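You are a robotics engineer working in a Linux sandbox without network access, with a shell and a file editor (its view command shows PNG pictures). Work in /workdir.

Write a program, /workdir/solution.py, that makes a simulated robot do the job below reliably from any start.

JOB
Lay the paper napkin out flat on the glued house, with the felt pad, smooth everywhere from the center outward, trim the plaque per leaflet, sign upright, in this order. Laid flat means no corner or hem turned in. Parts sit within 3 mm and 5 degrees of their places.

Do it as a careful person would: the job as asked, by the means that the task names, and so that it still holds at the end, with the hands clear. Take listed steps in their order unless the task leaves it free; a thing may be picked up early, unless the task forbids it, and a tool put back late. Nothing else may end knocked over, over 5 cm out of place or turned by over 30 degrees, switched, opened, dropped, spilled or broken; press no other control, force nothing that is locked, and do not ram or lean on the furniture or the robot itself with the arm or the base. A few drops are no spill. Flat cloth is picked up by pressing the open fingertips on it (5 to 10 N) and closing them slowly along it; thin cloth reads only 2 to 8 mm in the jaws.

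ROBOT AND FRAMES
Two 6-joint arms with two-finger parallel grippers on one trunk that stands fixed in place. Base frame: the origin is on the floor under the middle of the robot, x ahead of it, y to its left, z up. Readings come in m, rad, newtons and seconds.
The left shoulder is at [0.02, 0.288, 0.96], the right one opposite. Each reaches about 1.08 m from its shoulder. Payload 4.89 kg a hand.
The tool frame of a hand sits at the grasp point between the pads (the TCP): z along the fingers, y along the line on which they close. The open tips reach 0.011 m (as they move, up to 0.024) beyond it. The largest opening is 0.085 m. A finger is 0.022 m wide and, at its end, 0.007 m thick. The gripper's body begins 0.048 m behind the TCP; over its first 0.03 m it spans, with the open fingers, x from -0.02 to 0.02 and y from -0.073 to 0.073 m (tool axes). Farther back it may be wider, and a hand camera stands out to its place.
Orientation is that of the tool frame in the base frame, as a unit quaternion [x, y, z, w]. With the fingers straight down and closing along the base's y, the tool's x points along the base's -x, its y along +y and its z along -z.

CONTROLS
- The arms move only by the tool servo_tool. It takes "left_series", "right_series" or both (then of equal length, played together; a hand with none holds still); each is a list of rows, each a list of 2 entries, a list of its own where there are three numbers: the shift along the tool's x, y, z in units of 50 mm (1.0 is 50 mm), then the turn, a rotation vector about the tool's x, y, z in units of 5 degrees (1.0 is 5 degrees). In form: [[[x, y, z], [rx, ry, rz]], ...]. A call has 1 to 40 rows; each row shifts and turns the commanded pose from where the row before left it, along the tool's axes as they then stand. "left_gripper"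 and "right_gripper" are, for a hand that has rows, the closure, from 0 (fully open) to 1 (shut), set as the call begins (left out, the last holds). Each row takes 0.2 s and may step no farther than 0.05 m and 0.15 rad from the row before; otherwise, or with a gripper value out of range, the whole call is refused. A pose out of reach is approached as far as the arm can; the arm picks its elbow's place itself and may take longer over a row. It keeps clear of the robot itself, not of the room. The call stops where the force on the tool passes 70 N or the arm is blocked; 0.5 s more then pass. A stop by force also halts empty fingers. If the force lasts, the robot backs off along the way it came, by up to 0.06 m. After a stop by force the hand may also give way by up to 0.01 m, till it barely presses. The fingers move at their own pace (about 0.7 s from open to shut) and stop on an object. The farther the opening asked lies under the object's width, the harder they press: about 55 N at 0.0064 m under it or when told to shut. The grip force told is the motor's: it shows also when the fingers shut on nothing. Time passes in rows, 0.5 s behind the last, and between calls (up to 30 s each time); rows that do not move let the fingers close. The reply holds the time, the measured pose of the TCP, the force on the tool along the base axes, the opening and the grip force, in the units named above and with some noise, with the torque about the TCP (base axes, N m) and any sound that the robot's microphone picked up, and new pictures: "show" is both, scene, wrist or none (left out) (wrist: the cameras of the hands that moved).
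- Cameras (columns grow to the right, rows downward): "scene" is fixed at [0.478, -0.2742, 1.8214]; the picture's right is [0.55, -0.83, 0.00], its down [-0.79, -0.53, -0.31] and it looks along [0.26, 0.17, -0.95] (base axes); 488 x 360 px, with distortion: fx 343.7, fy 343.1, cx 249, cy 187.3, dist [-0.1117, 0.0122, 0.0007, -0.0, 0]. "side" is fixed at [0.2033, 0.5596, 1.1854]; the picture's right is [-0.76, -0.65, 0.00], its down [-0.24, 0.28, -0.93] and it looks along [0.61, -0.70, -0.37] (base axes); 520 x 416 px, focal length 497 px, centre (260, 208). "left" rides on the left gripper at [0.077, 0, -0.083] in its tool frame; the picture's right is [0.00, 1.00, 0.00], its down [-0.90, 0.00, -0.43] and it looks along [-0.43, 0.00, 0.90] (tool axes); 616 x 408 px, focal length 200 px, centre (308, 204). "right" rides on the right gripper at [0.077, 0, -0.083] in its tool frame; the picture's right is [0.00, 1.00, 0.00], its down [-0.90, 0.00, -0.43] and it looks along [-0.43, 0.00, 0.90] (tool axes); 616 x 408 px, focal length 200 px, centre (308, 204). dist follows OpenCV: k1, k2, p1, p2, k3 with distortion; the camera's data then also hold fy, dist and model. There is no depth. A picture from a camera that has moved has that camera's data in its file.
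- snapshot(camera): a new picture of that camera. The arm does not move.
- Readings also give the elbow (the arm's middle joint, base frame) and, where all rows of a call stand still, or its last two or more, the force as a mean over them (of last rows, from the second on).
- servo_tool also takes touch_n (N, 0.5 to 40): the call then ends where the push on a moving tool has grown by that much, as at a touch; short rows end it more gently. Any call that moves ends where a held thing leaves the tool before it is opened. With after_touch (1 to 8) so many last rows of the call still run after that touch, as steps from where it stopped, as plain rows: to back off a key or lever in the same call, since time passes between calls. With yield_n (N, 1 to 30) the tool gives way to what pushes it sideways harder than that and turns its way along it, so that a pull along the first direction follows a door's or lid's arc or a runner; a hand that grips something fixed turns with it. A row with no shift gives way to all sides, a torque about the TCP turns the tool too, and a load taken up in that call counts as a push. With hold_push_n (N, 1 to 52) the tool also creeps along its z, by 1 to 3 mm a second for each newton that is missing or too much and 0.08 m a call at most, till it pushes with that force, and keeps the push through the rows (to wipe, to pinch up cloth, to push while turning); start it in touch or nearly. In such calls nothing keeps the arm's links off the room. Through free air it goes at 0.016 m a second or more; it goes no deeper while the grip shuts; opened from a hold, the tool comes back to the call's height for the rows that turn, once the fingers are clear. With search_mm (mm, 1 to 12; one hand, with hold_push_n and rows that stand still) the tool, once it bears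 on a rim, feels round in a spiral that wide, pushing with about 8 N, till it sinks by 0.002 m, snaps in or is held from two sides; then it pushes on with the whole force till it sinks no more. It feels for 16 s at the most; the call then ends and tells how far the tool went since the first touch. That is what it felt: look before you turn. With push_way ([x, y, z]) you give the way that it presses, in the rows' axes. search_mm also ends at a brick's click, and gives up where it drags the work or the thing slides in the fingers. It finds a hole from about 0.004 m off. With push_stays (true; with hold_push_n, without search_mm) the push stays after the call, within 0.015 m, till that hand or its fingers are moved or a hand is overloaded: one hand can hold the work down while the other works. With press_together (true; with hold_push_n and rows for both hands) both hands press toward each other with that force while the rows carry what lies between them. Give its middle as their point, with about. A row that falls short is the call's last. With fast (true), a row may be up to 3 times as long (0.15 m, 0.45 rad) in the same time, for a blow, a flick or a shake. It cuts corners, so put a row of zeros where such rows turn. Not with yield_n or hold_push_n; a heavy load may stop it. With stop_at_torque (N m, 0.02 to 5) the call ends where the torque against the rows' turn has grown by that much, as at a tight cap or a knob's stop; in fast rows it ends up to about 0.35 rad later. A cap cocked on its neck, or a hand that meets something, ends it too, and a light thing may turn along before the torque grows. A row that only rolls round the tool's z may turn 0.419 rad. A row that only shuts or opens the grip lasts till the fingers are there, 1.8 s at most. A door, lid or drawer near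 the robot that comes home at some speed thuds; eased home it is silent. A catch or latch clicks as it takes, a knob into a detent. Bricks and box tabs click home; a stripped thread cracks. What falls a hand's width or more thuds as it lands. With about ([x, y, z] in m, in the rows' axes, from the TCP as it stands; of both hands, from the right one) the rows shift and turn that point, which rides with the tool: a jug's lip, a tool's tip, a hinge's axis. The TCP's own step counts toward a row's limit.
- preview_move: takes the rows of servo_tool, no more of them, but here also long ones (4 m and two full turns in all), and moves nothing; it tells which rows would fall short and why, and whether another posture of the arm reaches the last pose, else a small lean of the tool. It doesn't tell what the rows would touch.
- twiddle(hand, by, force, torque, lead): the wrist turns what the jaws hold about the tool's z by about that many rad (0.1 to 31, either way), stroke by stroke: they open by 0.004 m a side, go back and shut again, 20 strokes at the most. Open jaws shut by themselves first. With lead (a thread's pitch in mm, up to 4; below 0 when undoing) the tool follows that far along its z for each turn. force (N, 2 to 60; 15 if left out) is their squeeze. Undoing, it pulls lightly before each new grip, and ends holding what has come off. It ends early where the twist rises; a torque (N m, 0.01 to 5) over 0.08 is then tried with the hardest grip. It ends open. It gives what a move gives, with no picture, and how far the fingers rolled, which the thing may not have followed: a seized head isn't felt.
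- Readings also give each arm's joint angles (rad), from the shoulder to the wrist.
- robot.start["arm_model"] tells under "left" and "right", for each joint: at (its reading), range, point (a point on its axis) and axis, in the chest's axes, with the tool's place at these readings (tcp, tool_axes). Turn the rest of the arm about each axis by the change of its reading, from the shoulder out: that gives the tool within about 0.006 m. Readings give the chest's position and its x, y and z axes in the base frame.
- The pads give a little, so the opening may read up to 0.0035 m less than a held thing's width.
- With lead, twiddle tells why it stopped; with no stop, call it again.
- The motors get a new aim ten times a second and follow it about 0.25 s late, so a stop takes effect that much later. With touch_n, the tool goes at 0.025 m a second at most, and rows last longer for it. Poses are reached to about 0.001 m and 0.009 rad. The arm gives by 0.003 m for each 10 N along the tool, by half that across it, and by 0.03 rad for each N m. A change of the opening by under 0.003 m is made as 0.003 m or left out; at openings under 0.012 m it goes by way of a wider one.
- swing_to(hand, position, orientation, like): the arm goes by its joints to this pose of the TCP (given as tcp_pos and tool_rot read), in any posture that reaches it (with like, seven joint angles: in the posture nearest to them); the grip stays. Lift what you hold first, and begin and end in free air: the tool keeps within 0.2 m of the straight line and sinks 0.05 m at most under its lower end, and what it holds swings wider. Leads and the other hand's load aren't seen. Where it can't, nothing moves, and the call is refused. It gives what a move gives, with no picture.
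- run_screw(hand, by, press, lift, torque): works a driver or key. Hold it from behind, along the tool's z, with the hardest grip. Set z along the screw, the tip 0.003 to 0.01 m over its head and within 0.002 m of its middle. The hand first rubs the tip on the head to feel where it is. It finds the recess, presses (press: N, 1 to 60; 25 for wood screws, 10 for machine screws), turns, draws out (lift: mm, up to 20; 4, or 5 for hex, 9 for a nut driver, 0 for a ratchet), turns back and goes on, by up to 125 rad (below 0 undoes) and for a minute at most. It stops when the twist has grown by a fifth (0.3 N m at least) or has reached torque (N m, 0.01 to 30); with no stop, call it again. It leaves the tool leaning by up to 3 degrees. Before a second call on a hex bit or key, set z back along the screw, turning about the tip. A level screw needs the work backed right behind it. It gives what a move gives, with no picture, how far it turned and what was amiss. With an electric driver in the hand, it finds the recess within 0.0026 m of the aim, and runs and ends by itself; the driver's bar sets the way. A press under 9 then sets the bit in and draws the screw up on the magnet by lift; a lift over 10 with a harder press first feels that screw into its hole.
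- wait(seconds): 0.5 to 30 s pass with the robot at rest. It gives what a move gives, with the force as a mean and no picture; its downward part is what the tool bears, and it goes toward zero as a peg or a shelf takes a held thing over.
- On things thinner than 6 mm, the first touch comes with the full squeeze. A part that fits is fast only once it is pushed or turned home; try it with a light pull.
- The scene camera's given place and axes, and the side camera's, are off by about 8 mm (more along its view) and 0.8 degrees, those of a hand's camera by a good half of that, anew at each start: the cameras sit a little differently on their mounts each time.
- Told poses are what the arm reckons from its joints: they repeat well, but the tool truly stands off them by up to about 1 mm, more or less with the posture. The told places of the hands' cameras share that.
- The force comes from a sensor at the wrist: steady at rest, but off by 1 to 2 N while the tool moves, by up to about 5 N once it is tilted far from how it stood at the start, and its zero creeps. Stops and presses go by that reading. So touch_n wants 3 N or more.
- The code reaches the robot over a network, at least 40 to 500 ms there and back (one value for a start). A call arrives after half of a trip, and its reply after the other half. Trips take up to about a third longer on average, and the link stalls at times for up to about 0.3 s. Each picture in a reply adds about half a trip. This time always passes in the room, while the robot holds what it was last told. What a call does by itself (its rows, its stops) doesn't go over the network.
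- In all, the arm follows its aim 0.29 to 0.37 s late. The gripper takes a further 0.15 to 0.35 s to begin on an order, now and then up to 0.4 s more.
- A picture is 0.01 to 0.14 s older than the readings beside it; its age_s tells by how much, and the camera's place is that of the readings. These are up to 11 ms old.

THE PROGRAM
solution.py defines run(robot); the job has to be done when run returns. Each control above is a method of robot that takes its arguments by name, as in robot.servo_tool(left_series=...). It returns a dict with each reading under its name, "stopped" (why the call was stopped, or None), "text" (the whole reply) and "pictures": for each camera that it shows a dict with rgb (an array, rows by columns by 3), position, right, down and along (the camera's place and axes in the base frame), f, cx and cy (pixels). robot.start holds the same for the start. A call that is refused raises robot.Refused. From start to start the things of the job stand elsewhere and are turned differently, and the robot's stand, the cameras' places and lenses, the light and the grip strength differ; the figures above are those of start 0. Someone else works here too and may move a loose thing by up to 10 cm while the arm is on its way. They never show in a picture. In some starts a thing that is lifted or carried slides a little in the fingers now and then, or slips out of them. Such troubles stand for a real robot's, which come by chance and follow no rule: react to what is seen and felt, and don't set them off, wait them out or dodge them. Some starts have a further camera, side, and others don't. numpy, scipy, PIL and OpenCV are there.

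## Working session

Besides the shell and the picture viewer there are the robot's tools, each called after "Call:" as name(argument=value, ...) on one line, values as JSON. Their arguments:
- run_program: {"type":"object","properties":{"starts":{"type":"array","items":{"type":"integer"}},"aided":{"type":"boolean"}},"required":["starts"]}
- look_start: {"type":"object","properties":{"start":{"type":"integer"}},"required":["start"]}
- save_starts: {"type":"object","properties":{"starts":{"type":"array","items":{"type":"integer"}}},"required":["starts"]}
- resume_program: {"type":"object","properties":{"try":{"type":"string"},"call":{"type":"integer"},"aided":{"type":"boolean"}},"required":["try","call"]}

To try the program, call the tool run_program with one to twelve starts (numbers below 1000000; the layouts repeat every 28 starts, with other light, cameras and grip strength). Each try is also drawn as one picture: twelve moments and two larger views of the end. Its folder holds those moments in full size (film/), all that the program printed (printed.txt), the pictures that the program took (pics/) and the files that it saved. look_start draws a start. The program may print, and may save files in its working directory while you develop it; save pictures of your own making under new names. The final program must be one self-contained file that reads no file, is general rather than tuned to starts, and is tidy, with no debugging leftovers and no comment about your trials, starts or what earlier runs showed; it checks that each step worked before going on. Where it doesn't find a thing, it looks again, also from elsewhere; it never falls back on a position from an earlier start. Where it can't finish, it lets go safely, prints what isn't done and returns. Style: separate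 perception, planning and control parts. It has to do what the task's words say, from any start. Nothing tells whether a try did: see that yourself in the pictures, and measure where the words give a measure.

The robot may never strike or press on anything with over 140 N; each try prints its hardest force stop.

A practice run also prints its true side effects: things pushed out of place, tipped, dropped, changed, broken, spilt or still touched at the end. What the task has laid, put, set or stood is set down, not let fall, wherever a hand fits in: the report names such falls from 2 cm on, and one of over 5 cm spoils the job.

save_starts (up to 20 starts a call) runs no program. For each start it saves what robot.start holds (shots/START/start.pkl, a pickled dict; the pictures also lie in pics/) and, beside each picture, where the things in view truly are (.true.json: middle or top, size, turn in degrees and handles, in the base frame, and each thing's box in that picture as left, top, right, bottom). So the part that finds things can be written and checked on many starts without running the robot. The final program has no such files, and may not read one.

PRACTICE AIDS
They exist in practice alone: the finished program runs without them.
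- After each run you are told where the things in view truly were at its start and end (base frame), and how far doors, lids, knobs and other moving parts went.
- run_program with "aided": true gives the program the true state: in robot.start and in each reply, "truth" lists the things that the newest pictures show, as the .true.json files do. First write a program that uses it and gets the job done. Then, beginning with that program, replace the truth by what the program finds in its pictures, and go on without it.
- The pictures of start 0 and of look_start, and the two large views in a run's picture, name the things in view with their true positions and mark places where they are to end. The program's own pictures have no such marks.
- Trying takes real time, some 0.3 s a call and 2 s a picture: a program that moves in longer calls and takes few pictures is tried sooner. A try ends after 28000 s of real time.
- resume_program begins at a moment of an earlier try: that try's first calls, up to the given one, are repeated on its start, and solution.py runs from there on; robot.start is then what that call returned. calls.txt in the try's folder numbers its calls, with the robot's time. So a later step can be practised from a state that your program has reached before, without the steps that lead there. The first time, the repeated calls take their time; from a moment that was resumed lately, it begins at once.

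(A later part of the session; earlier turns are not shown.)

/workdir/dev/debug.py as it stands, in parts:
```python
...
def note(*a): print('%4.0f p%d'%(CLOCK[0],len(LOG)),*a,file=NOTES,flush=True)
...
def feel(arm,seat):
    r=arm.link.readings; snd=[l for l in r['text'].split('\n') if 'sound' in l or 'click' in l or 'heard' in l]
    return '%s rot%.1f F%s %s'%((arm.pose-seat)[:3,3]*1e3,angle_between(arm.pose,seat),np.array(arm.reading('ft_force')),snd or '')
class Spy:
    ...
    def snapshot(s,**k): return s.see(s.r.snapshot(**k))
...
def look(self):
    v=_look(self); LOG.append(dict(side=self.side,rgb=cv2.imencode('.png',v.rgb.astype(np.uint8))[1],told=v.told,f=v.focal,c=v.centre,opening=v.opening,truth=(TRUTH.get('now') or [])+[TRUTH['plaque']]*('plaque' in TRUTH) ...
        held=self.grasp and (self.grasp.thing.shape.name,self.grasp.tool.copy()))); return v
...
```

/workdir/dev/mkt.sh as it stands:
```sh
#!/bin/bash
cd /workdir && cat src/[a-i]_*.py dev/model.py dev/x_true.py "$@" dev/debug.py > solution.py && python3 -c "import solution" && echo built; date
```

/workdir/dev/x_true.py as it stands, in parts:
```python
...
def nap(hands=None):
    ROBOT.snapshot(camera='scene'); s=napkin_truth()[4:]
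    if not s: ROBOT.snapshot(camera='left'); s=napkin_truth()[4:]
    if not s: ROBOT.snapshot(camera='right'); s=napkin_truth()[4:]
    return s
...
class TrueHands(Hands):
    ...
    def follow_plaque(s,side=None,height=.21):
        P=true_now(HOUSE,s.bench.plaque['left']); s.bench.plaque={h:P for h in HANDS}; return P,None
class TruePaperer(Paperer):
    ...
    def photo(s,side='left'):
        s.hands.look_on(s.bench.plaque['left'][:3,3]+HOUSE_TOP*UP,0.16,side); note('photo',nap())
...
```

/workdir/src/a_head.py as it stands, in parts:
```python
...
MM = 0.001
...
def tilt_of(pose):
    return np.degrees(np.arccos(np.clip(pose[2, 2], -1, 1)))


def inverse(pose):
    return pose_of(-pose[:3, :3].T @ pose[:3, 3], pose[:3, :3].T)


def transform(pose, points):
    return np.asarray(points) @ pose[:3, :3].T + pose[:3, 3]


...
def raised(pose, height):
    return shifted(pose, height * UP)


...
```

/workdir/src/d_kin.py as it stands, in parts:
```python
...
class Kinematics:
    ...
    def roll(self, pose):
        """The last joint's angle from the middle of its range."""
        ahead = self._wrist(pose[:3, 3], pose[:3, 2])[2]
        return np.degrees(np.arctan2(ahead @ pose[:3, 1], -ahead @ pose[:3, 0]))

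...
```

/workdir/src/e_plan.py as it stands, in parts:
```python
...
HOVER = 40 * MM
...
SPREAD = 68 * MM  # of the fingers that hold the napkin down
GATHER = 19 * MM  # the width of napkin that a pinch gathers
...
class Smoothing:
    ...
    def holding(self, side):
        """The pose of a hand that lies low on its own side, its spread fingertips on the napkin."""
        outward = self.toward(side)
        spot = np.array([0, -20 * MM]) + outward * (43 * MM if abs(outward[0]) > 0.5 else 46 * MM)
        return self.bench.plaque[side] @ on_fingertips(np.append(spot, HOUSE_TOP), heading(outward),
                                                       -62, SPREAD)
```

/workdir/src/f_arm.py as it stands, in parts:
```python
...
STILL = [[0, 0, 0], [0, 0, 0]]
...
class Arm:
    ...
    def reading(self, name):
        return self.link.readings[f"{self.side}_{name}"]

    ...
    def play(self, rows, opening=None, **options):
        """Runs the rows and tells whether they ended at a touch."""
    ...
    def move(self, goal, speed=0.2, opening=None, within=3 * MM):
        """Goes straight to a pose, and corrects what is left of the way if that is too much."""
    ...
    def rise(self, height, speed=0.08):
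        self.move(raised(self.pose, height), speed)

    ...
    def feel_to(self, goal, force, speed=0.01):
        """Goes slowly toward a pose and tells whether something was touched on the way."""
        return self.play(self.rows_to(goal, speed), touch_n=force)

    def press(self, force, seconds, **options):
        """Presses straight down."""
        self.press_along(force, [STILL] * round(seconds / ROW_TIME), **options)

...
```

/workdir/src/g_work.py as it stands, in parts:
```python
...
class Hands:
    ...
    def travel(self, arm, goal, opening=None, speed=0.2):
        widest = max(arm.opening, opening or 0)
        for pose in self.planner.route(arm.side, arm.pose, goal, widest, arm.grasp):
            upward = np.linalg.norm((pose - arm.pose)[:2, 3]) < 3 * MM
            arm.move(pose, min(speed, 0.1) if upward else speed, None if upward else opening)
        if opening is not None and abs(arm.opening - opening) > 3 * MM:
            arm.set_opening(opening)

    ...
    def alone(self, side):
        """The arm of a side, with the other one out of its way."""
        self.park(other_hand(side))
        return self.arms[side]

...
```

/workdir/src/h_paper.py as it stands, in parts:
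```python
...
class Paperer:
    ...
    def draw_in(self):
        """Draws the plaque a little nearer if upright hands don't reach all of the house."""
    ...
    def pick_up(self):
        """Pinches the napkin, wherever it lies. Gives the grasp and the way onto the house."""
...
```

View /workdir/v/a.png

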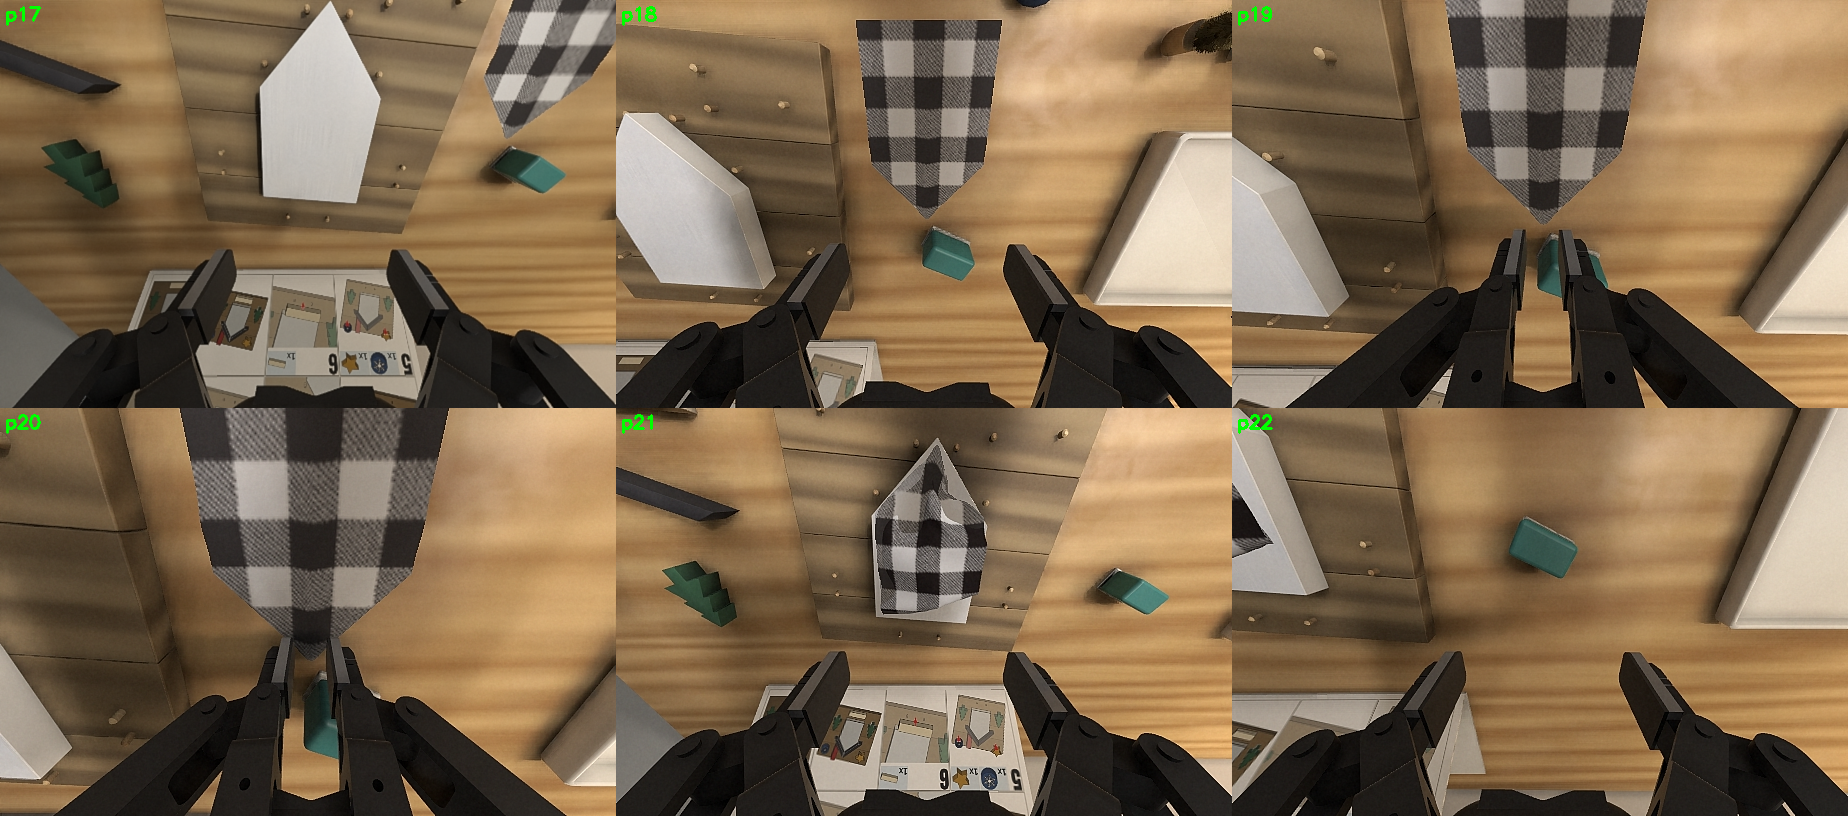

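```bash
cd /workdir; cat > dev/x_1.py <<'EOF'
def corners(H):
    for cam in('scene','left','right'):
        T=[t for t in ROBOT.snapshot(camera=cam).get('truth',[]) if t['name']=='paper napkin']
        if T: return np.round(transform(inverse(H.bench.plaque['left']),T[0]['own_corners'])*1e3-[0,0,38]).astype(int).tolist(),T[0]['top_z']*1e3-778
    return None,0
def run(robot):
    H=TrueHands(robot); p=TruePaperer(H); p.draw_in()
    h=H.alone('right'); pose=p.plan.holding('right'); H.travel(h,raised(pose,HOVER),SPREAD,.15)
    for v in(.01,.003):
        h.move(raised(pose,7*MM if v>.005 else 4*MM),.05,within=1*MM); h.play([STILL]*3); f0=np.array(h.reading('ft_force')); h.feel_to(raised(pose,-.01),3,v); note('bare',v,f0,feel(h,pose))
    h.rise(HOVER); H.follow_plaque()
    grasp,(lifted,*way)=p.pick_up(); arm=H.arms[grasp.side]
    arm.move(lifted,.1); arm.look()
    arm.move(way[0],.1); note('way0 tilt %.0f roll %.0f'%(180-tilt_of(arm.pose),arm.kinematics.roll(arm.pose)),corners(H)[0]); arm.look()
    arm.play([STILL]*10); note('wait',corners(H)[0]); arm.look()
    for q in way[1:-1]: arm.move(q,.05); note('way %.0f'%(180-tilt_of(arm.pose)),corners(H)[0]); arm.look()
    arm.move(way[-1],.05,within=.7*MM); arm.feel_to(raised(way[-1],-18*MM),3); arm.press(4,.6); arm.grasp=None
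    for o in(GATHER/2,GATHER): arm.press(4,.6,opening=o)
    arm.rise(HOVER,.05); H.bench.loose.remove(p.napkin); note('laid',nap()); p.photo()
    for side in('right','left'):
        h=H.alone(side); pose=p.plan.holding(side); H.travel(h,raised(pose,HOVER),SPREAD,.15)
        for N in(0,5,7,10,14,20):
            h.move(raised(pose,4*MM),.05,within=1*MM); h.play([STILL]*3); f0=h.reading('ft_force')[2]
            h.feel_to(raised(pose,-.01),3,.003); f1=h.reading('ft_force')[2]
            if N: h.press(N+f0,2.0)
            f2=h.reading('ft_force')[2]; z=(h.pose-pose)[2,3]*1e3; t0=corners(H)[1]
            h.move(raised(pose,16*MM),.03); t1=corners(H)[1]
            note('H',side,N,'f %.1f %.1f %.1f z %.1f top %.0f %.0f'%(f0,f1,f2,z,t0,t1))
        h.rise(HOVER); t=corners(H)[1]; note('H end',nap())
        if t>35: return
EOF
dev/mkt.sh dev/x_path.py dev/x_1.py
```

```text
built
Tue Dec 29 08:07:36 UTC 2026
```

Call:
run_program(starts=[10,21,38,49,9,37,2,7,35,0,13,15], aided=true)

```text
start 10: the program ran to its end; ended at 262 s after 163 calls; force stops 0; side effects: none; picture: runs/077_start10/film.png
truly, at the start (base frame, m): paper napkin middle [0.732, 0.222, 0.741], its own corners [[0.664, 0.276, 0.74], [0.664, 0.168, 0.74], [0.772, 0.168, 0.74], [0.773, 0.276, 0.741]], 100% lying open; glued house top [0.841, -0.007, 0.778], turned 86.0 degrees; felt pad middle [0.863, 0.243, 0.759], turned -116.0 degrees; plaque middle [0.829, -0.006, 0.759], turned 86.0 degrees; roof slat middle [0.767, -0.258, 0.756], turned 70.0 degrees; roof slat middle [0.683, -0.462, 0.756], turned -169.0 degrees; chimney middle [0.74, -0.382, 0.755], turned -91.0 degrees; flat tree middle [0.876, -0.279, 0.753], turned -75.0 degrees; flat tree middle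 [0.858, -0.436, 0.753], turned -122.0 degrees; star middle [0.656, -0.361, 0.75], turned 80.0 degrees; snowflake disc middle [0.636, 0.296, 0.75], turned 93.0 degrees; noel sign middle [0.687, -0.254, 0.75], turned -94.0 degrees; gold tree middle [0.677, 0.407, 0.772], turned 180.0 degrees
truly, at the end (base frame, m): paper napkin middle [0.815, -0.018, 0.782], its own corners [[0.871, -0.073, 0.777], [0.88, 0.03, 0.778], [0.776, 0.031, 0.785], [0.779, -0.059, 0.784]], 89% lying open; glued house top [0.821, -0.003, 0.778], turned 86.0 degrees; felt pad middle [0.863, 0.243, 0.759], turned -116.0 degrees; plaque middle [0.809, -0.002, 0.759], turned 86.0 degrees; roof slat middle [0.767, -0.258, 0.756], turned 70.0 degrees; roof slat middle [0.683, -0.462, 0.756], turned -169.0 degrees; chimney middle [0.74, -0.382, 0.755], turned -91.0 degrees; flat tree middle [0.876, -0.279, 0.753], turned -75.0 degrees; flat tree middle [0.858, -0.436, 0.753], turned -122.0 degrees; star middle [0.656, -0.361, 0.75], turned 80.0 degrees; snowflake disc middle [0.636, 0.296, 0.75], turned 93.0 degrees; noel sign middle [0.687, -0.254, 0.75], turned -94.0 degrees; leaflet middle [1.145, -0.066, 0.873], turned -89.0 degrees; gold tree middle [0.677, 0.407, 0.772], turned 180.0 degrees

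start 21: the program ran to its end; ended at 223 s after 152 calls; force stops 0; side effects: none; picture: runs/077_start21/film.png
truly, at the start (base frame, m): paper napkin middle [0.732, 0.222, 0.741], its own corners [[0.664, 0.276, 0.74], [0.664, 0.168, 0.74], [0.772, 0.168, 0.74], [0.773, 0.276, 0.741]], 100% lying open; glued house top [0.811, 0.01, 0.778], turned 85.0 degrees; felt pad middle [0.741, 0.332, 0.759], turned 95.0 degrees; plaque middle [0.799, 0.011, 0.759], turned 85.0 degrees; roof slat middle [0.652, -0.225, 0.756], turned -89.0 degrees; roof slat middle [0.613, -0.235, 0.756], turned 88.0 degrees; chimney middle [0.73, -0.385, 0.755], turned 113.0 degrees; flat tree middle [0.771, -0.214, 0.753], turned -3.0 degrees; flat tree middle [0.923, -0.337, 0.753], turned 146.0 degrees; star middle [0.866, -0.242, 0.75], turned 176.0 degrees; snowflake disc middle [0.673, 0.322, 0.75], turned 97.0 degrees; noel sign middle [0.703, -0.217, 0.75], turned -85.0 degrees; gold tree middle [0.677, 0.407, 0.772], turned 180.0 degrees; tiny house middle [0.677, 0.475, 0.773], turned -84.0 degrees
truly, at the end (base frame, m): paper napkin middle [0.806, 0.03, 0.781], its own corners [[0.882, -0.008, 0.778], [0.857, 0.096, 0.777], [0.754, 0.068, 0.783], [0.776, -0.024, 0.78]], 97% lying open; glued house top [0.811, 0.01, 0.778], turned 85.0 degrees; felt pad middle [0.741, 0.332, 0.759], turned 95.0 degrees; plaque middle [0.799, 0.011, 0.759], turned 85.0 degrees; roof slat middle [0.652, -0.225, 0.756], turned -89.0 degrees; roof slat middle [0.613, -0.235, 0.756], turned 88.0 degrees; chimney middle [0.73, -0.385, 0.755], turned 113.0 degrees; flat tree middle [0.771, -0.214, 0.753], turned -3.0 degrees; flat tree middle [0.923, -0.337, 0.753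], turned 146.0 degrees; star middle [0.866, -0.242, 0.75], turned 176.0 degrees; snowflake disc middle [0.673, 0.322, 0.75], turned 97.0 degrees; noel sign middle [0.703, -0.217, 0.75], turned -85.0 degrees; leaflet middle [1.105, -0.066, 0.873], turned -89.0 degrees; gold tree middle [0.677, 0.407, 0.772], turned 180.0 degrees; tiny house middle [0.677, 0.475, 0.773], turned -84.0 degrees

start 38: the program ran to its end; ended at 246 s after 160 calls; force stops 0; side effects: none; picture: runs/077_start38/film.png
truly, at the start (base frame, m): paper napkin middle [0.732, 0.222, 0.741], its own corners [[0.664, 0.276, 0.74], [0.664, 0.168, 0.74], [0.772, 0.168, 0.74], [0.772, 0.276, 0.741]], 100% lying open; glued house top [0.841, -0.007, 0.778], turned 86.0 degrees; felt pad middle [0.863, 0.244, 0.759], turned -116.0 degrees; plaque middle [0.829, -0.006, 0.759], turned 86.0 degrees; roof slat middle [0.767, -0.258, 0.756], turned 70.0 degrees; roof slat middle [0.684, -0.462, 0.756], turned -169.0 degrees; chimney middle [0.74, -0.381, 0.755], turned -91.0 degrees; flat tree middle [0.876, -0.279, 0.753], turned -75.0 degrees; flat tree middle [0.859, -0.436, 0.753], turned -122.0 degrees; star middle [0.656, -0.361, 0.75], turned 80.0 degrees; snowflake disc middle [0.636, 0.296, 0.75], turned 93.0 degrees; noel sign middle [0.687, -0.254, 0.75], turned -94.0 degrees; gold tree middle [0.677, 0.407, 0.772], turned -180.0 degrees; tiny house middle [0.677, 0.475, 0.773], turned -84.0 degrees
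truly, at the end (base frame, m): paper napkin middle [0.808, 0.015, 0.781], its own corners [[0.885, -0.019, 0.783], [0.851, 0.072, 0.779], [0.766, 0.058, 0.779], [0.78, -0.037, 0.778]], 88% lying open; glued house top [0.822, -0.002, 0.778], turned 86.0 degrees; felt pad middle [0.863, 0.244, 0.759], turned -116.0 degrees; plaque middle [0.81, -0.001, 0.759], turned 86.0 degrees; roof slat middle [0.767, -0.258, 0.756], turned 70.0 degrees; roof slat middle [0.684, -0.462, 0.756], turned -169.0 degrees; chimney middle [0.74, -0.381, 0.755], turned -91.0 degrees; flat tree middle [0.876, -0.279, 0.753], turned -75.0 degrees; flat tree middle [0.859, -0.436, 0.753], turned -122.0 degrees; star middle [0.656, -0.361, 0.75], turned 80.0 degrees; snowflake disc middle [0.636, 0.296, 0.75], turned 93.0 degrees; noel sign middle [0.687, -0.254, 0.75], turned -94.0 degrees; leaflet middle [1.145, -0.065, 0.873], turned -89.0 degrees; gold tree middle [0.677, 0.407, 0.772], turned -180.0 degrees

start 49: the program ran to its end; ended at 237 s after 154 calls; force stops 0; side effects: none; picture: runs/077_start49/film.png
truly, at the start (base frame, m): paper napkin middle [0.732, 0.222, 0.741], its own corners [[0.664, 0.276, 0.74], [0.664, 0.168, 0.74], [0.772, 0.168, 0.74], [0.773, 0.276, 0.741]], 100% lying open; glued house top [0.811, 0.01, 0.778], turned 85.0 degrees; felt pad middle [0.741, 0.332, 0.759], turned 95.0 degrees; plaque middle [0.799, 0.011, 0.759], turned 85.0 degrees; roof slat middle [0.652, -0.225, 0.756], turned -89.0 degrees; roof slat middle [0.613, -0.235, 0.756], turned 88.0 degrees; chimney middle [0.73, -0.385, 0.755], turned 113.0 degrees; flat tree middle [0.771, -0.214, 0.753], turned -3.0 degrees; flat tree middle [0.923, -0.337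, 0.753], turned 146.0 degrees; star middle [0.866, -0.242, 0.75], turned 176.0 degrees; snowflake disc middle [0.673, 0.322, 0.75], turned 97.0 degrees; noel sign middle [0.703, -0.217, 0.75], turned -85.0 degrees; gold tree middle [0.677, 0.407, 0.772], turned 180.0 degrees; tiny house middle [0.677, 0.475, 0.773], turned -84.0 degrees
truly, at the end (base frame, m): paper napkin middle [0.809, 0.031, 0.779], its own corners [[0.884, -0.006, 0.78], [0.842, 0.066, 0.769], [0.757, 0.07, 0.777], [0.781, -0.024, 0.78]], 94% lying open; glued house top [0.811, 0.01, 0.778], turned 85.0 degrees; felt pad middle [0.741, 0.332, 0.759], turned 95.0 degrees; plaque middle [0.799, 0.011, 0.759], turned 85.0 degrees; roof slat middle [0.652, -0.225, 0.756], turned -89.0 degrees; roof slat middle [0.613, -0.235, 0.756], turned 88.0 degrees; chimney middle [0.73, -0.385, 0.755], turned 113.0 degrees; flat tree middle [0.771, -0.214, 0.753], turned -3.0 degrees; flat tree middle [0.923, -0.337, 0.753], turned 146.0 degrees; star middle [0.866, -0.242, 0.75], turned 176.0 degrees; snowflake disc middle [0.673, 0.322, 0.75], turned 97.0 degrees; noel sign middle [0.703, -0.217, 0.75], turned -85.0 degrees; leaflet middle [1.105, -0.066, 0.873], turned -89.0 degrees; gold tree middle [0.677, 0.407, 0.772], turned 180.0 degrees; tiny house middle [0.677, 0.475, 0.773], turned -84.0 degrees

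start 9: the program ran to its end; ended at 263 s after 171 calls; force stops 0; side effects: none; picture: runs/077_start9/film.png
truly, at the start (base frame, m): paper napkin middle [0.732, 0.222, 0.741], its own corners [[0.664, 0.276, 0.74], [0.664, 0.168, 0.74], [0.772, 0.168, 0.74], [0.773, 0.276, 0.741]], 100% lying open; glued house top [0.854, 0.011, 0.778], turned 176.0 degrees; felt pad middle [0.762, 0.322, 0.759], turned 109.0 degrees; plaque middle [0.853, -0.001, 0.759], turned 176.0 degrees; roof slat middle [0.668, -0.212, 0.756], turned -166.0 degrees; roof slat middle [0.69, -0.305, 0.756], turned 141.0 degrees; chimney middle [0.884, -0.436, 0.755], turned 113.0 degrees; flat tree middle [0.789, -0.226, 0.753], turned -167.0 degrees; flat tree middle [0.957, -0.32, 0.753], turned -169.0 degrees; star middle [0.931, -0.231, 0.75], turned -90.0 degrees; snowflake disc middle [0.672, 0.329, 0.75], turned -127.0 degrees; noel sign middle [0.665, 0.027, 0.75], turned -73.0 degrees; gold tree middle [0.677, 0.407, 0.772], turned 180.0 degrees; tiny house middle [0.677, 0.475, 0.773], turned -84.0 degrees
truly, at the end (base frame, m): paper napkin middle [0.853, 0.004, 0.781], its own corners [[0.909, 0.066, 0.786], [0.808, 0.073, 0.778], [0.797, -0.03, 0.779], [0.9, -0.042, 0.781]], 100% lying open; glued house top [0.84, -0.004, 0.778], turned 176.0 degrees; felt pad middle [0.762, 0.322, 0.759], turned 109.0 degrees; plaque middle [0.839, -0.016, 0.759], turned 176.0 degrees; roof slat middle [0.668, -0.212, 0.756], turned -166.0 degrees; roof slat middle [0.69, -0.305, 0.756], turned 141.0 degrees; chimney middle [0.884, -0.436, 0.755], turned 113.0 degrees; flat tree middle [0.789, -0.226, 0.753], turned -167.0 degrees; flat tree middle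 [0.957, -0.32, 0.753], turned -169.0 degrees; star middle [0.931, -0.231, 0.75], turned -90.0 degrees; snowflake disc middle [0.672, 0.329, 0.75], turned -127.0 degrees; noel sign middle [0.665, 0.027, 0.75], turned -73.0 degrees; leaflet middle [1.151, -0.024, 0.873], turned -94.0 degrees; gold tree middle [0.677, 0.407, 0.772], turned 180.0 degrees

start 37: the program ran to its end; ended at 308 s after 174 calls; force stops 0; side effects: none; picture: runs/077_start37/film.png
truly, at the start (base frame, m): paper napkin middle [0.732, 0.222, 0.741], its own corners [[0.664, 0.276, 0.74], [0.664, 0.168, 0.74], [0.772, 0.168, 0.74], [0.772, 0.276, 0.741]], 100% lying open; glued house top [0.854, 0.011, 0.778], turned 176.0 degrees; felt pad middle [0.762, 0.323, 0.759], turned 109.0 degrees; plaque middle [0.853, -0.001, 0.759], turned 176.0 degrees; roof slat middle [0.668, -0.212, 0.756], turned -166.0 degrees; roof slat middle [0.691, -0.305, 0.756], turned 141.0 degrees; chimney middle [0.884, -0.436, 0.755], turned 113.0 degrees; flat tree middle [0.789, -0.225, 0.753], turned -167.0 degrees; flat tree middle [0.957, -0.319, 0.753], turned -169.0 degrees; star middle [0.931, -0.231, 0.75], turned -90.0 degrees; snowflake disc middle [0.672, 0.33, 0.75], turned -127.0 degrees; noel sign middle [0.665, 0.028, 0.75], turned -73.0 degrees; gold tree middle [0.677, 0.407, 0.772], turned -180.0 degrees; tiny house middle [0.677, 0.475, 0.773], turned -84.0 degrees; favor base middle [0.675, 0.58, 0.753], turned -90.0 degrees
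truly, at the end (base frame, m): paper napkin middle [0.733, -0.023, 0.764], its own corners [[0.785, -0.089, 0.778], [0.797, 0.018, 0.79], [0.705, 0.032, 0.765], [0.687, -0.064, 0.76]], 94% lying open; glued house top [0.839, -0.006, 0.778], turned 175.0 degrees; felt pad middle [0.762, 0.323, 0.759], turned 109.0 degrees; plaque middle [0.838, -0.018, 0.759], turned 175.0 degrees; roof slat middle [0.668, -0.212, 0.756], turned -166.0 degrees; roof slat middle [0.691, -0.305, 0.756], turned 141.0 degrees; chimney middle [0.884, -0.436, 0.755], turned 113.0 degrees; flat tree middle [0.789, -0.225, 0.753], turned -167.0 degrees; flat tree middle [0.957, -0.319, 0.753], turned -169.0 degrees; star middle [0.931, -0.231, 0.75], turned -90.0 degrees; snowflake disc middle [0.672, 0.33, 0.75], turned -127.0 degrees; noel sign middle [0.665, 0.028, 0.75], turned -73.0 degrees; leaflet middle [1.151, -0.024, 0.873], turned -94.0 degrees; gold tree middle [0.677, 0.407, 0.772], turned -180.0 degrees

start 2: the program ran to its end; ended at 267 s after 166 calls; force stops 0; side effects: none; picture: runs/077_start2/film.png
truly, at the start (base frame, m): paper napkin middle [0.732, 0.222, 0.741], its own corners [[0.664, 0.276, 0.74], [0.664, 0.168, 0.74], [0.772, 0.168, 0.74], [0.772, 0.276, 0.741]], 100% lying open; glued house top [0.861, 0.005, 0.778], turned 2.0 degrees; felt pad middle [0.896, 0.276, 0.759], turned 34.0 degrees; plaque middle [0.861, 0.017, 0.759], turned 2.0 degrees; roof slat middle [0.678, -0.089, 0.756], turned -69.0 degrees; roof slat middle [0.813, -0.239, 0.756], turned -81.0 degrees; chimney middle [0.803, -0.345, 0.755], turned 107.0 degrees; flat tree middle [0.714, -0.216, 0.753], turned 178.0 degrees; flat tree middle [0.994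, -0.256, 0.753], turned -16.0 degrees; star middle [0.859, -0.421, 0.75], turned -19.0 degrees; snowflake disc middle [0.621, 0.188, 0.75], turned -41.0 degrees; noel sign middle [0.691, -0.432, 0.75], turned 131.0 degrees; gold tree middle [0.677, 0.407, 0.772], turned -180.0 degrees
truly, at the end (base frame, m): paper napkin middle [0.873, 0.007, 0.782], its own corners [[0.828, -0.064, 0.793], [0.93, -0.052, 0.773], [0.915, 0.048, 0.786], [0.82, 0.042, 0.781]], 96% lying open; glued house top [0.844, 0.007, 0.778], turned 1.0 degrees; felt pad middle [0.896, 0.276, 0.759], turned 34.0 degrees; plaque middle [0.844, 0.019, 0.759], turned 1.0 degrees; roof slat middle [0.678, -0.089, 0.756], turned -69.0 degrees; roof slat middle [0.813, -0.239, 0.756], turned -81.0 degrees; chimney middle [0.803, -0.345, 0.755], turned 107.0 degrees; flat tree middle [0.714, -0.216, 0.753], turned 178.0 degrees; flat tree middle [0.994, -0.256, 0.753], turned -16.0 degrees; star middle [0.859, -0.421, 0.75], turned -19.0 degrees; snowflake disc middle [0.621, 0.188, 0.75], turned -41.0 degrees; noel sign middle [0.691, -0.432, 0.75], turned 131.0 degrees; leaflet middle [1.144, 0.007, 0.873], turned -90.0 degrees; gold tree middle [0.677, 0.407, 0.772], turned -180.0 degrees

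start 7: the program ran to its end; ended at 242 s after 169 calls; force stops 0; side effects: none; picture: runs/077_start7/film.png
truly, at the start (base frame, m): paper napkin middle [0.782, 0.122, 0.741], its own corners [[0.714, 0.176, 0.74], [0.714, 0.068, 0.74], [0.822, 0.068, 0.74], [0.822, 0.176, 0.741]], 100% lying open; glued house top [0.832, -0.12, 0.778], turned 2.0 degrees; felt pad middle [0.816, 0.245, 0.759], turned -115.0 degrees; plaque middle [0.832, -0.108, 0.759], turned 2.0 degrees; roof slat middle [0.691, -0.447, 0.756], turned 78.0 degrees; roof slat middle [0.766, -0.588, 0.756], turned -19.0 degrees; chimney middle [0.768, -0.504, 0.755], turned -123.0 degrees; flat tree middle [0.924, -0.349, 0.753], turned -61.0 degrees; flat tree middle [0.796, -0.422, 0.753], turned 94.0 degrees; star middle [0.829, -0.33, 0.75], turned -174.0 degrees; snowflake disc middle [0.723, 0.224, 0.75], turned 92.0 degrees; noel sign middle [0.74, -0.327, 0.75], turned -93.0 degrees; gold tree middle [0.727, 0.307, 0.772], turned -180.0 degrees; tiny house middle [0.727, 0.375, 0.773], turned -84.0 degrees
truly, at the end (base frame, m): paper napkin middle [0.788, -0.116, 0.78], its own corners [[0.743, -0.188, 0.781], [0.845, -0.167, 0.79], [0.832, -0.073, 0.785], [0.732, -0.082, 0.78]], 100% lying open; glued house top [0.787, -0.11, 0.778], turned 0.0 degrees; felt pad middle [0.816, 0.245, 0.759], turned -115.0 degrees; plaque middle [0.787, -0.098, 0.759], turned 0.0 degrees; roof slat middle [0.691, -0.447, 0.756], turned 78.0 degrees; roof slat middle [0.766, -0.588, 0.756], turned -19.0 degrees; chimney middle [0.768, -0.504, 0.755], turned -123.0 degrees; flat tree middle [0.924, -0.349, 0.753], turned -61.0 degrees; flat tree middle [0.796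, -0.422, 0.753], turned 94.0 degrees; star middle [0.829, -0.33, 0.75], turned -174.0 degrees; snowflake disc middle [0.723, 0.224, 0.75], turned 92.0 degrees; noel sign middle [0.74, -0.327, 0.75], turned -93.0 degrees; leaflet middle [1.15, -0.134, 0.873], turned -79.0 degrees; gold tree middle [0.727, 0.307, 0.772], turned -180.0 degrees; tiny house middle [0.727, 0.375, 0.773], turned -84.0 degrees

start 35: the program crashed; ended at 150 s after 78 calls; force stops 0; side effects: ply is still touched; picture: runs/077_start35/film.png
truly, at the start (base frame, m): paper napkin middle [0.782, 0.122, 0.741], its own corners [[0.714, 0.176, 0.74], [0.714, 0.068, 0.74], [0.822, 0.068, 0.74], [0.822, 0.176, 0.741]], 100% lying open; glued house top [0.832, -0.12, 0.778], turned 2.0 degrees; felt pad middle [0.816, 0.245, 0.759], turned -115.0 degrees; plaque middle [0.832, -0.108, 0.759], turned 2.0 degrees; roof slat middle [0.691, -0.447, 0.756], turned 78.0 degrees; roof slat middle [0.766, -0.588, 0.756], turned -19.0 degrees; chimney middle [0.768, -0.504, 0.755], turned -123.0 degrees; flat tree middle [0.924, -0.349, 0.753], turned -61.0 degrees; flat tree middle [0.796, -0.422, 0.753], turned 94.0 degrees; star middle [0.829, -0.33, 0.75], turned -174.0 degrees; snowflake disc middle [0.723, 0.224, 0.75], turned 92.0 degrees; noel sign middle [0.74, -0.327, 0.75], turned -93.0 degrees; gold tree middle [0.727, 0.307, 0.772], turned -180.0 degrees; tiny house middle [0.727, 0.375, 0.773], turned -84.0 degrees
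truly, at the end (base frame, m): paper napkin middle [0.794, -0.112, 0.78], its own corners [[0.747, -0.185, 0.778], [0.854, -0.173, 0.778], [0.841, -0.066, 0.778], [0.739, -0.077, 0.779]], 100% lying open; glued house top [0.788, -0.11, 0.778], turned 0.0 degrees; felt pad middle [0.816, 0.245, 0.759], turned -115.0 degrees; plaque middle [0.788, -0.098, 0.759], turned 0.0 degrees; roof slat middle [0.691, -0.447, 0.756], turned 78.0 degrees; roof slat middle [0.766, -0.588, 0.756], turned -19.0 degrees; chimney middle [0.768, -0.504, 0.755], turned -123.0 degrees; flat tree middle [0.924, -0.349, 0.753], turned -61.0 degrees; flat tree middle [0.796, -0.422, 0.753], turned 94.0 degrees; star middle [0.829, -0.33, 0.75], turned -174.0 degrees; snowflake disc middle [0.723, 0.224, 0.75], turned 92.0 degrees; noel sign middle [0.74, -0.327, 0.75], turned -93.0 degrees; leaflet middle [1.15, -0.134, 0.873], turned -79.0 degrees; favor base middle [0.725, 0.48, 0.753], turned -90.0 degrees; tiny house middle [0.727, 0.375, 0.773], turned -84.0 degrees
Traceback (most recent call last):
  File "solution.py", line 1244, in servo
    reply = self.robot.servo_tool(**arguments)
  File "solution.py", line 2096, in servo_tool
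    r=s.see(s.r.servo_tool(**k))
            ~~~~~~~~~~~~~~^^^^^
Refused: 0.5999999999999996 is not a number from 1 to 52

The above exception was the direct cause of the following exception:

Traceback (most recent call last):
  File "solution.py", line 2107, in run
    try: _run(Spy(robot))
         ~~~~^^^^^^^^^^^^
  File "solution.py", line 2052, in run
    if N: h.press(N+f0,2.0)
          ~~~~~~~^^^^^^^^^^
  File "solution.py", line 1362, in press
    self.press_along(force, [STILL] * round(seconds / ROW_TIME), **options)
    ~~~~~~~~~~~~~~~~^^^^^^^^^^^^^^^^^^^^^^^^^^^^^^^^^^^^^^^^^^^^^^^^^^^^^^^
  File "solution.py", line 1365, in press_along
    self.play(rows, hold_push_n=force, push_way=list(-self.pose[2, :3]), **options)
    ~~~~~~~~~^^^^^^^^^^^^^^^^^^^^^^^^^^^^^^^^^^^^^^^^^^^^^^^^^^^^^^^^^^^^^^^^^^^^^^
  File "solution.py", line 1311, in play
    stopped = self.link.servo(**{self.side + "_series": rows[first:first + 40]}, **options)
  File "solution.py", line 1246, in servo
    raise Trouble(f"a move was refused: {refusal}") from refusal
<run_path>.Trouble: a move was refused: 0.5999999999999996 is not a number from 1 to 52

start 0: the program ran to its end; ended at 252 s after 158 calls; force stops 0; side effects: none; picture: runs/077_start0/film.png
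truly, at the start (base frame, m): paper napkin middle [0.732, 0.122, 0.741], its own corners [[0.664, 0.176, 0.74], [0.664, 0.068, 0.74], [0.772, 0.068, 0.74], [0.772, 0.176, 0.741]], 100% lying open; glued house top [0.809, -0.078, 0.778], turned -92.0 degrees; felt pad middle [0.817, 0.26, 0.759], turned 142.0 degrees; plaque middle [0.821, -0.078, 0.759], turned -92.0 degrees; roof slat middle [0.624, -0.313, 0.756], turned -74.0 degrees; roof slat middle [0.675, -0.582, 0.756], turned -158.0 degrees; chimney middle [0.959, -0.334, 0.755], turned -16.0 degrees; flat tree middle [0.78, -0.322, 0.753], turned -85.0 degrees; flat tree middle [0.745, -0.435, 0.753], turned 5.0 degrees; star middle [0.889, -0.495, 0.75], turned -143.0 degrees; snowflake disc middle [0.628, 0.052, 0.75], turned 174.0 degrees; noel sign middle [0.696, -0.305, 0.75], turned 103.0 degrees; gold tree middle [0.677, 0.307, 0.772], turned -180.0 degrees; tiny house middle [0.677, 0.375, 0.773], turned -84.0 degrees
truly, at the end (base frame, m): paper napkin middle [0.777, -0.081, 0.781], its own corners [[0.714, -0.024, 0.778], [0.716, -0.128, 0.791], [0.808, -0.131, 0.783], [0.818, -0.035, 0.784]], 97% lying open; glued house top [0.781, -0.078, 0.778], turned -92.0 degrees; felt pad middle [0.817, 0.26, 0.759], turned 142.0 degrees; plaque middle [0.793, -0.078, 0.759], turned -92.0 degrees; roof slat middle [0.624, -0.313, 0.756], turned -74.0 degrees; roof slat middle [0.675, -0.582, 0.756], turned -158.0 degrees; chimney middle [0.959, -0.334, 0.755], turned -16.0 degrees; flat tree middle [0.78, -0.322, 0.753], turned -85.0 degrees; flat tree middle [0.745, -0.435, 0.753], turned 5.0 degrees; star middle [0.889, -0.495, 0.75], turned -143.0 degrees; snowflake disc middle [0.628, 0.052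, 0.75], turned 174.0 degrees; noel sign middle [0.696, -0.305, 0.75], turned 103.0 degrees; gold tree middle [0.677, 0.307, 0.772], turned -180.0 degrees; leaflet middle [1.157, -0.02, 0.873], turned -96.0 degrees; tiny house middle [0.677, 0.375, 0.773], turned -84.0 degrees

start 13: the program ran to its end; ended at 218 s after 161 calls; force stops 0; side effects: none; picture: runs/077_start13/film.png
truly, at the start (base frame, m): paper napkin middle [0.732, 0.222, 0.741], its own corners [[0.664, 0.276, 0.74], [0.664, 0.168, 0.74], [0.772, 0.168, 0.74], [0.773, 0.276, 0.741]], 100% lying open; glued house top [0.77, 0.013, 0.778], turned -86.0 degrees; felt pad middle [0.667, 0.341, 0.759], turned -82.0 degrees; plaque middle [0.782, 0.014, 0.759], turned -86.0 degrees; roof slat middle [0.64, -0.252, 0.756], turned -80.0 degrees; roof slat middle [0.925, -0.352, 0.756], turned 154.0 degrees; chimney middle [0.799, -0.353, 0.755], turned 78.0 degrees; flat tree middle [0.794, -0.225, 0.753], turned -169.0 degrees; flat tree middle [0.677, -0.484, 0.753], turned -99.0 degrees; star middle [0.909, -0.27, 0.75], turned -108.0 degrees; snowflake disc middle [0.623, 0.239, 0.75], turned 60.0 degrees; noel sign middle [0.708, -0.252, 0.75], turned -97.0 degrees; gold tree middle [0.677, 0.407, 0.772], turned 180.0 degrees; tiny house middle [0.677, 0.475, 0.773], turned -84.0 degrees
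truly, at the end (base frame, m): paper napkin middle [0.763, 0.015, 0.781], its own corners [[0.689, 0.06, 0.778], [0.706, -0.046, 0.781], [0.81, -0.031, 0.779], [0.795, 0.066, 0.78]], 100% lying open; glued house top [0.77, 0.013, 0.778], turned -86.0 degrees; felt pad middle [0.667, 0.341, 0.759], turned -82.0 degrees; plaque middle [0.782, 0.014, 0.759], turned -86.0 degrees; roof slat middle [0.64, -0.252, 0.756], turned -80.0 degrees; roof slat middle [0.925, -0.352, 0.756], turned 154.0 degrees; chimney middle [0.799, -0.353, 0.755], turned 78.0 degrees; flat tree middle [0.794, -0.225, 0.753], turned -169.0 degrees; flat tree middle [0.677, -0.484, 0.753], turned -99.0 degrees; star middle [0.909, -0.27, 0.75], turned -108.0 degrees; snowflake disc middle [0.623, 0.239, 0.75], turned 60.0 degrees; noel sign middle [0.708, -0.252, 0.75], turned -97.0 degrees; leaflet middle [1.121, 0.027, 0.873], turned -74.0 degrees; gold tree middle [0.677, 0.407, 0.772], turned 180.0 degrees; tiny house middle [0.677, 0.475, 0.773], turned -84.0 degrees

start 15: the program ran to its end; ended at 242 s after 165 calls; force stops 0; side effects: ply is still touched; picture: runs/077_start15/film.png
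truly, at the start (base frame, m): paper napkin middle [0.782, 0.172, 0.741], its own corners [[0.714, 0.226, 0.74], [0.714, 0.118, 0.74], [0.822, 0.118, 0.74], [0.823, 0.226, 0.741]], 100% lying open; glued house top [0.844, -0.041, 0.778], turned -90.0 degrees; felt pad middle [0.951, 0.247, 0.759], turned -100.0 degrees; plaque middle [0.856, -0.041, 0.759], turned -90.0 degrees; roof slat middle [0.921, -0.246, 0.756], turned 162.0 degrees; roof slat middle [0.69, -0.347, 0.756], turned -89.0 degrees; chimney middle [0.871, -0.495, 0.755], turned 178.0 degrees; flat tree middle [0.754, -0.36, 0.753], turned -1.0 degrees; flat tree middle [0.9, -0.328, 0.753], turned 83.0 degrees; star middle [0.799, -0.24, 0.75], turned -163.0 degrees; snowflake disc middle [0.743, 0.271, 0.75], turned -21.0 degrees; noel sign middle [0.766, -0.538, 0.75], turned -13.0 degrees; gold tree middle [0.727, 0.357, 0.772], turned 180.0 degrees; tiny house middle [0.727, 0.425, 0.773], turned -84.0 degrees
truly, at the end (base frame, m): paper napkin middle [0.746, -0.028, 0.804], its own corners [[0.692, 0.023, 0.839], [0.678, -0.062, 0.777], [0.783, -0.075, 0.778], [0.78, 0.017, 0.81]], 86% lying open; glued house top [0.758, -0.037, 0.778], turned -91.0 degrees; felt pad middle [0.951, 0.247, 0.759], turned -100.0 degrees; plaque middle [0.77, -0.037, 0.759], turned -91.0 degrees; roof slat middle [0.921, -0.246, 0.756], turned 162.0 degrees; roof slat middle [0.69, -0.347, 0.756], turned -89.0 degrees; chimney middle [0.871, -0.495, 0.755], turned 178.0 degrees; flat tree middle [0.754, -0.36, 0.753], turned -1.0 degrees; flat tree middle [0.9, -0.328, 0.753], turned 83.0 degrees; star middle [0.799, -0.24, 0.75], turned -163.0 degrees; snowflake disc middle [0.743, 0.271, 0.75], turned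 -21.0 degrees; noel sign middle [0.766, -0.538, 0.75], turned -13.0 degrees; gold tree middle [0.727, 0.357, 0.772], turned 180.0 degrees; tiny house middle [0.727, 0.425, 0.773], turned -84.0 degrees; leaflet middle [1.18, -0.115, 0.873], turned -86.0 degrees
```

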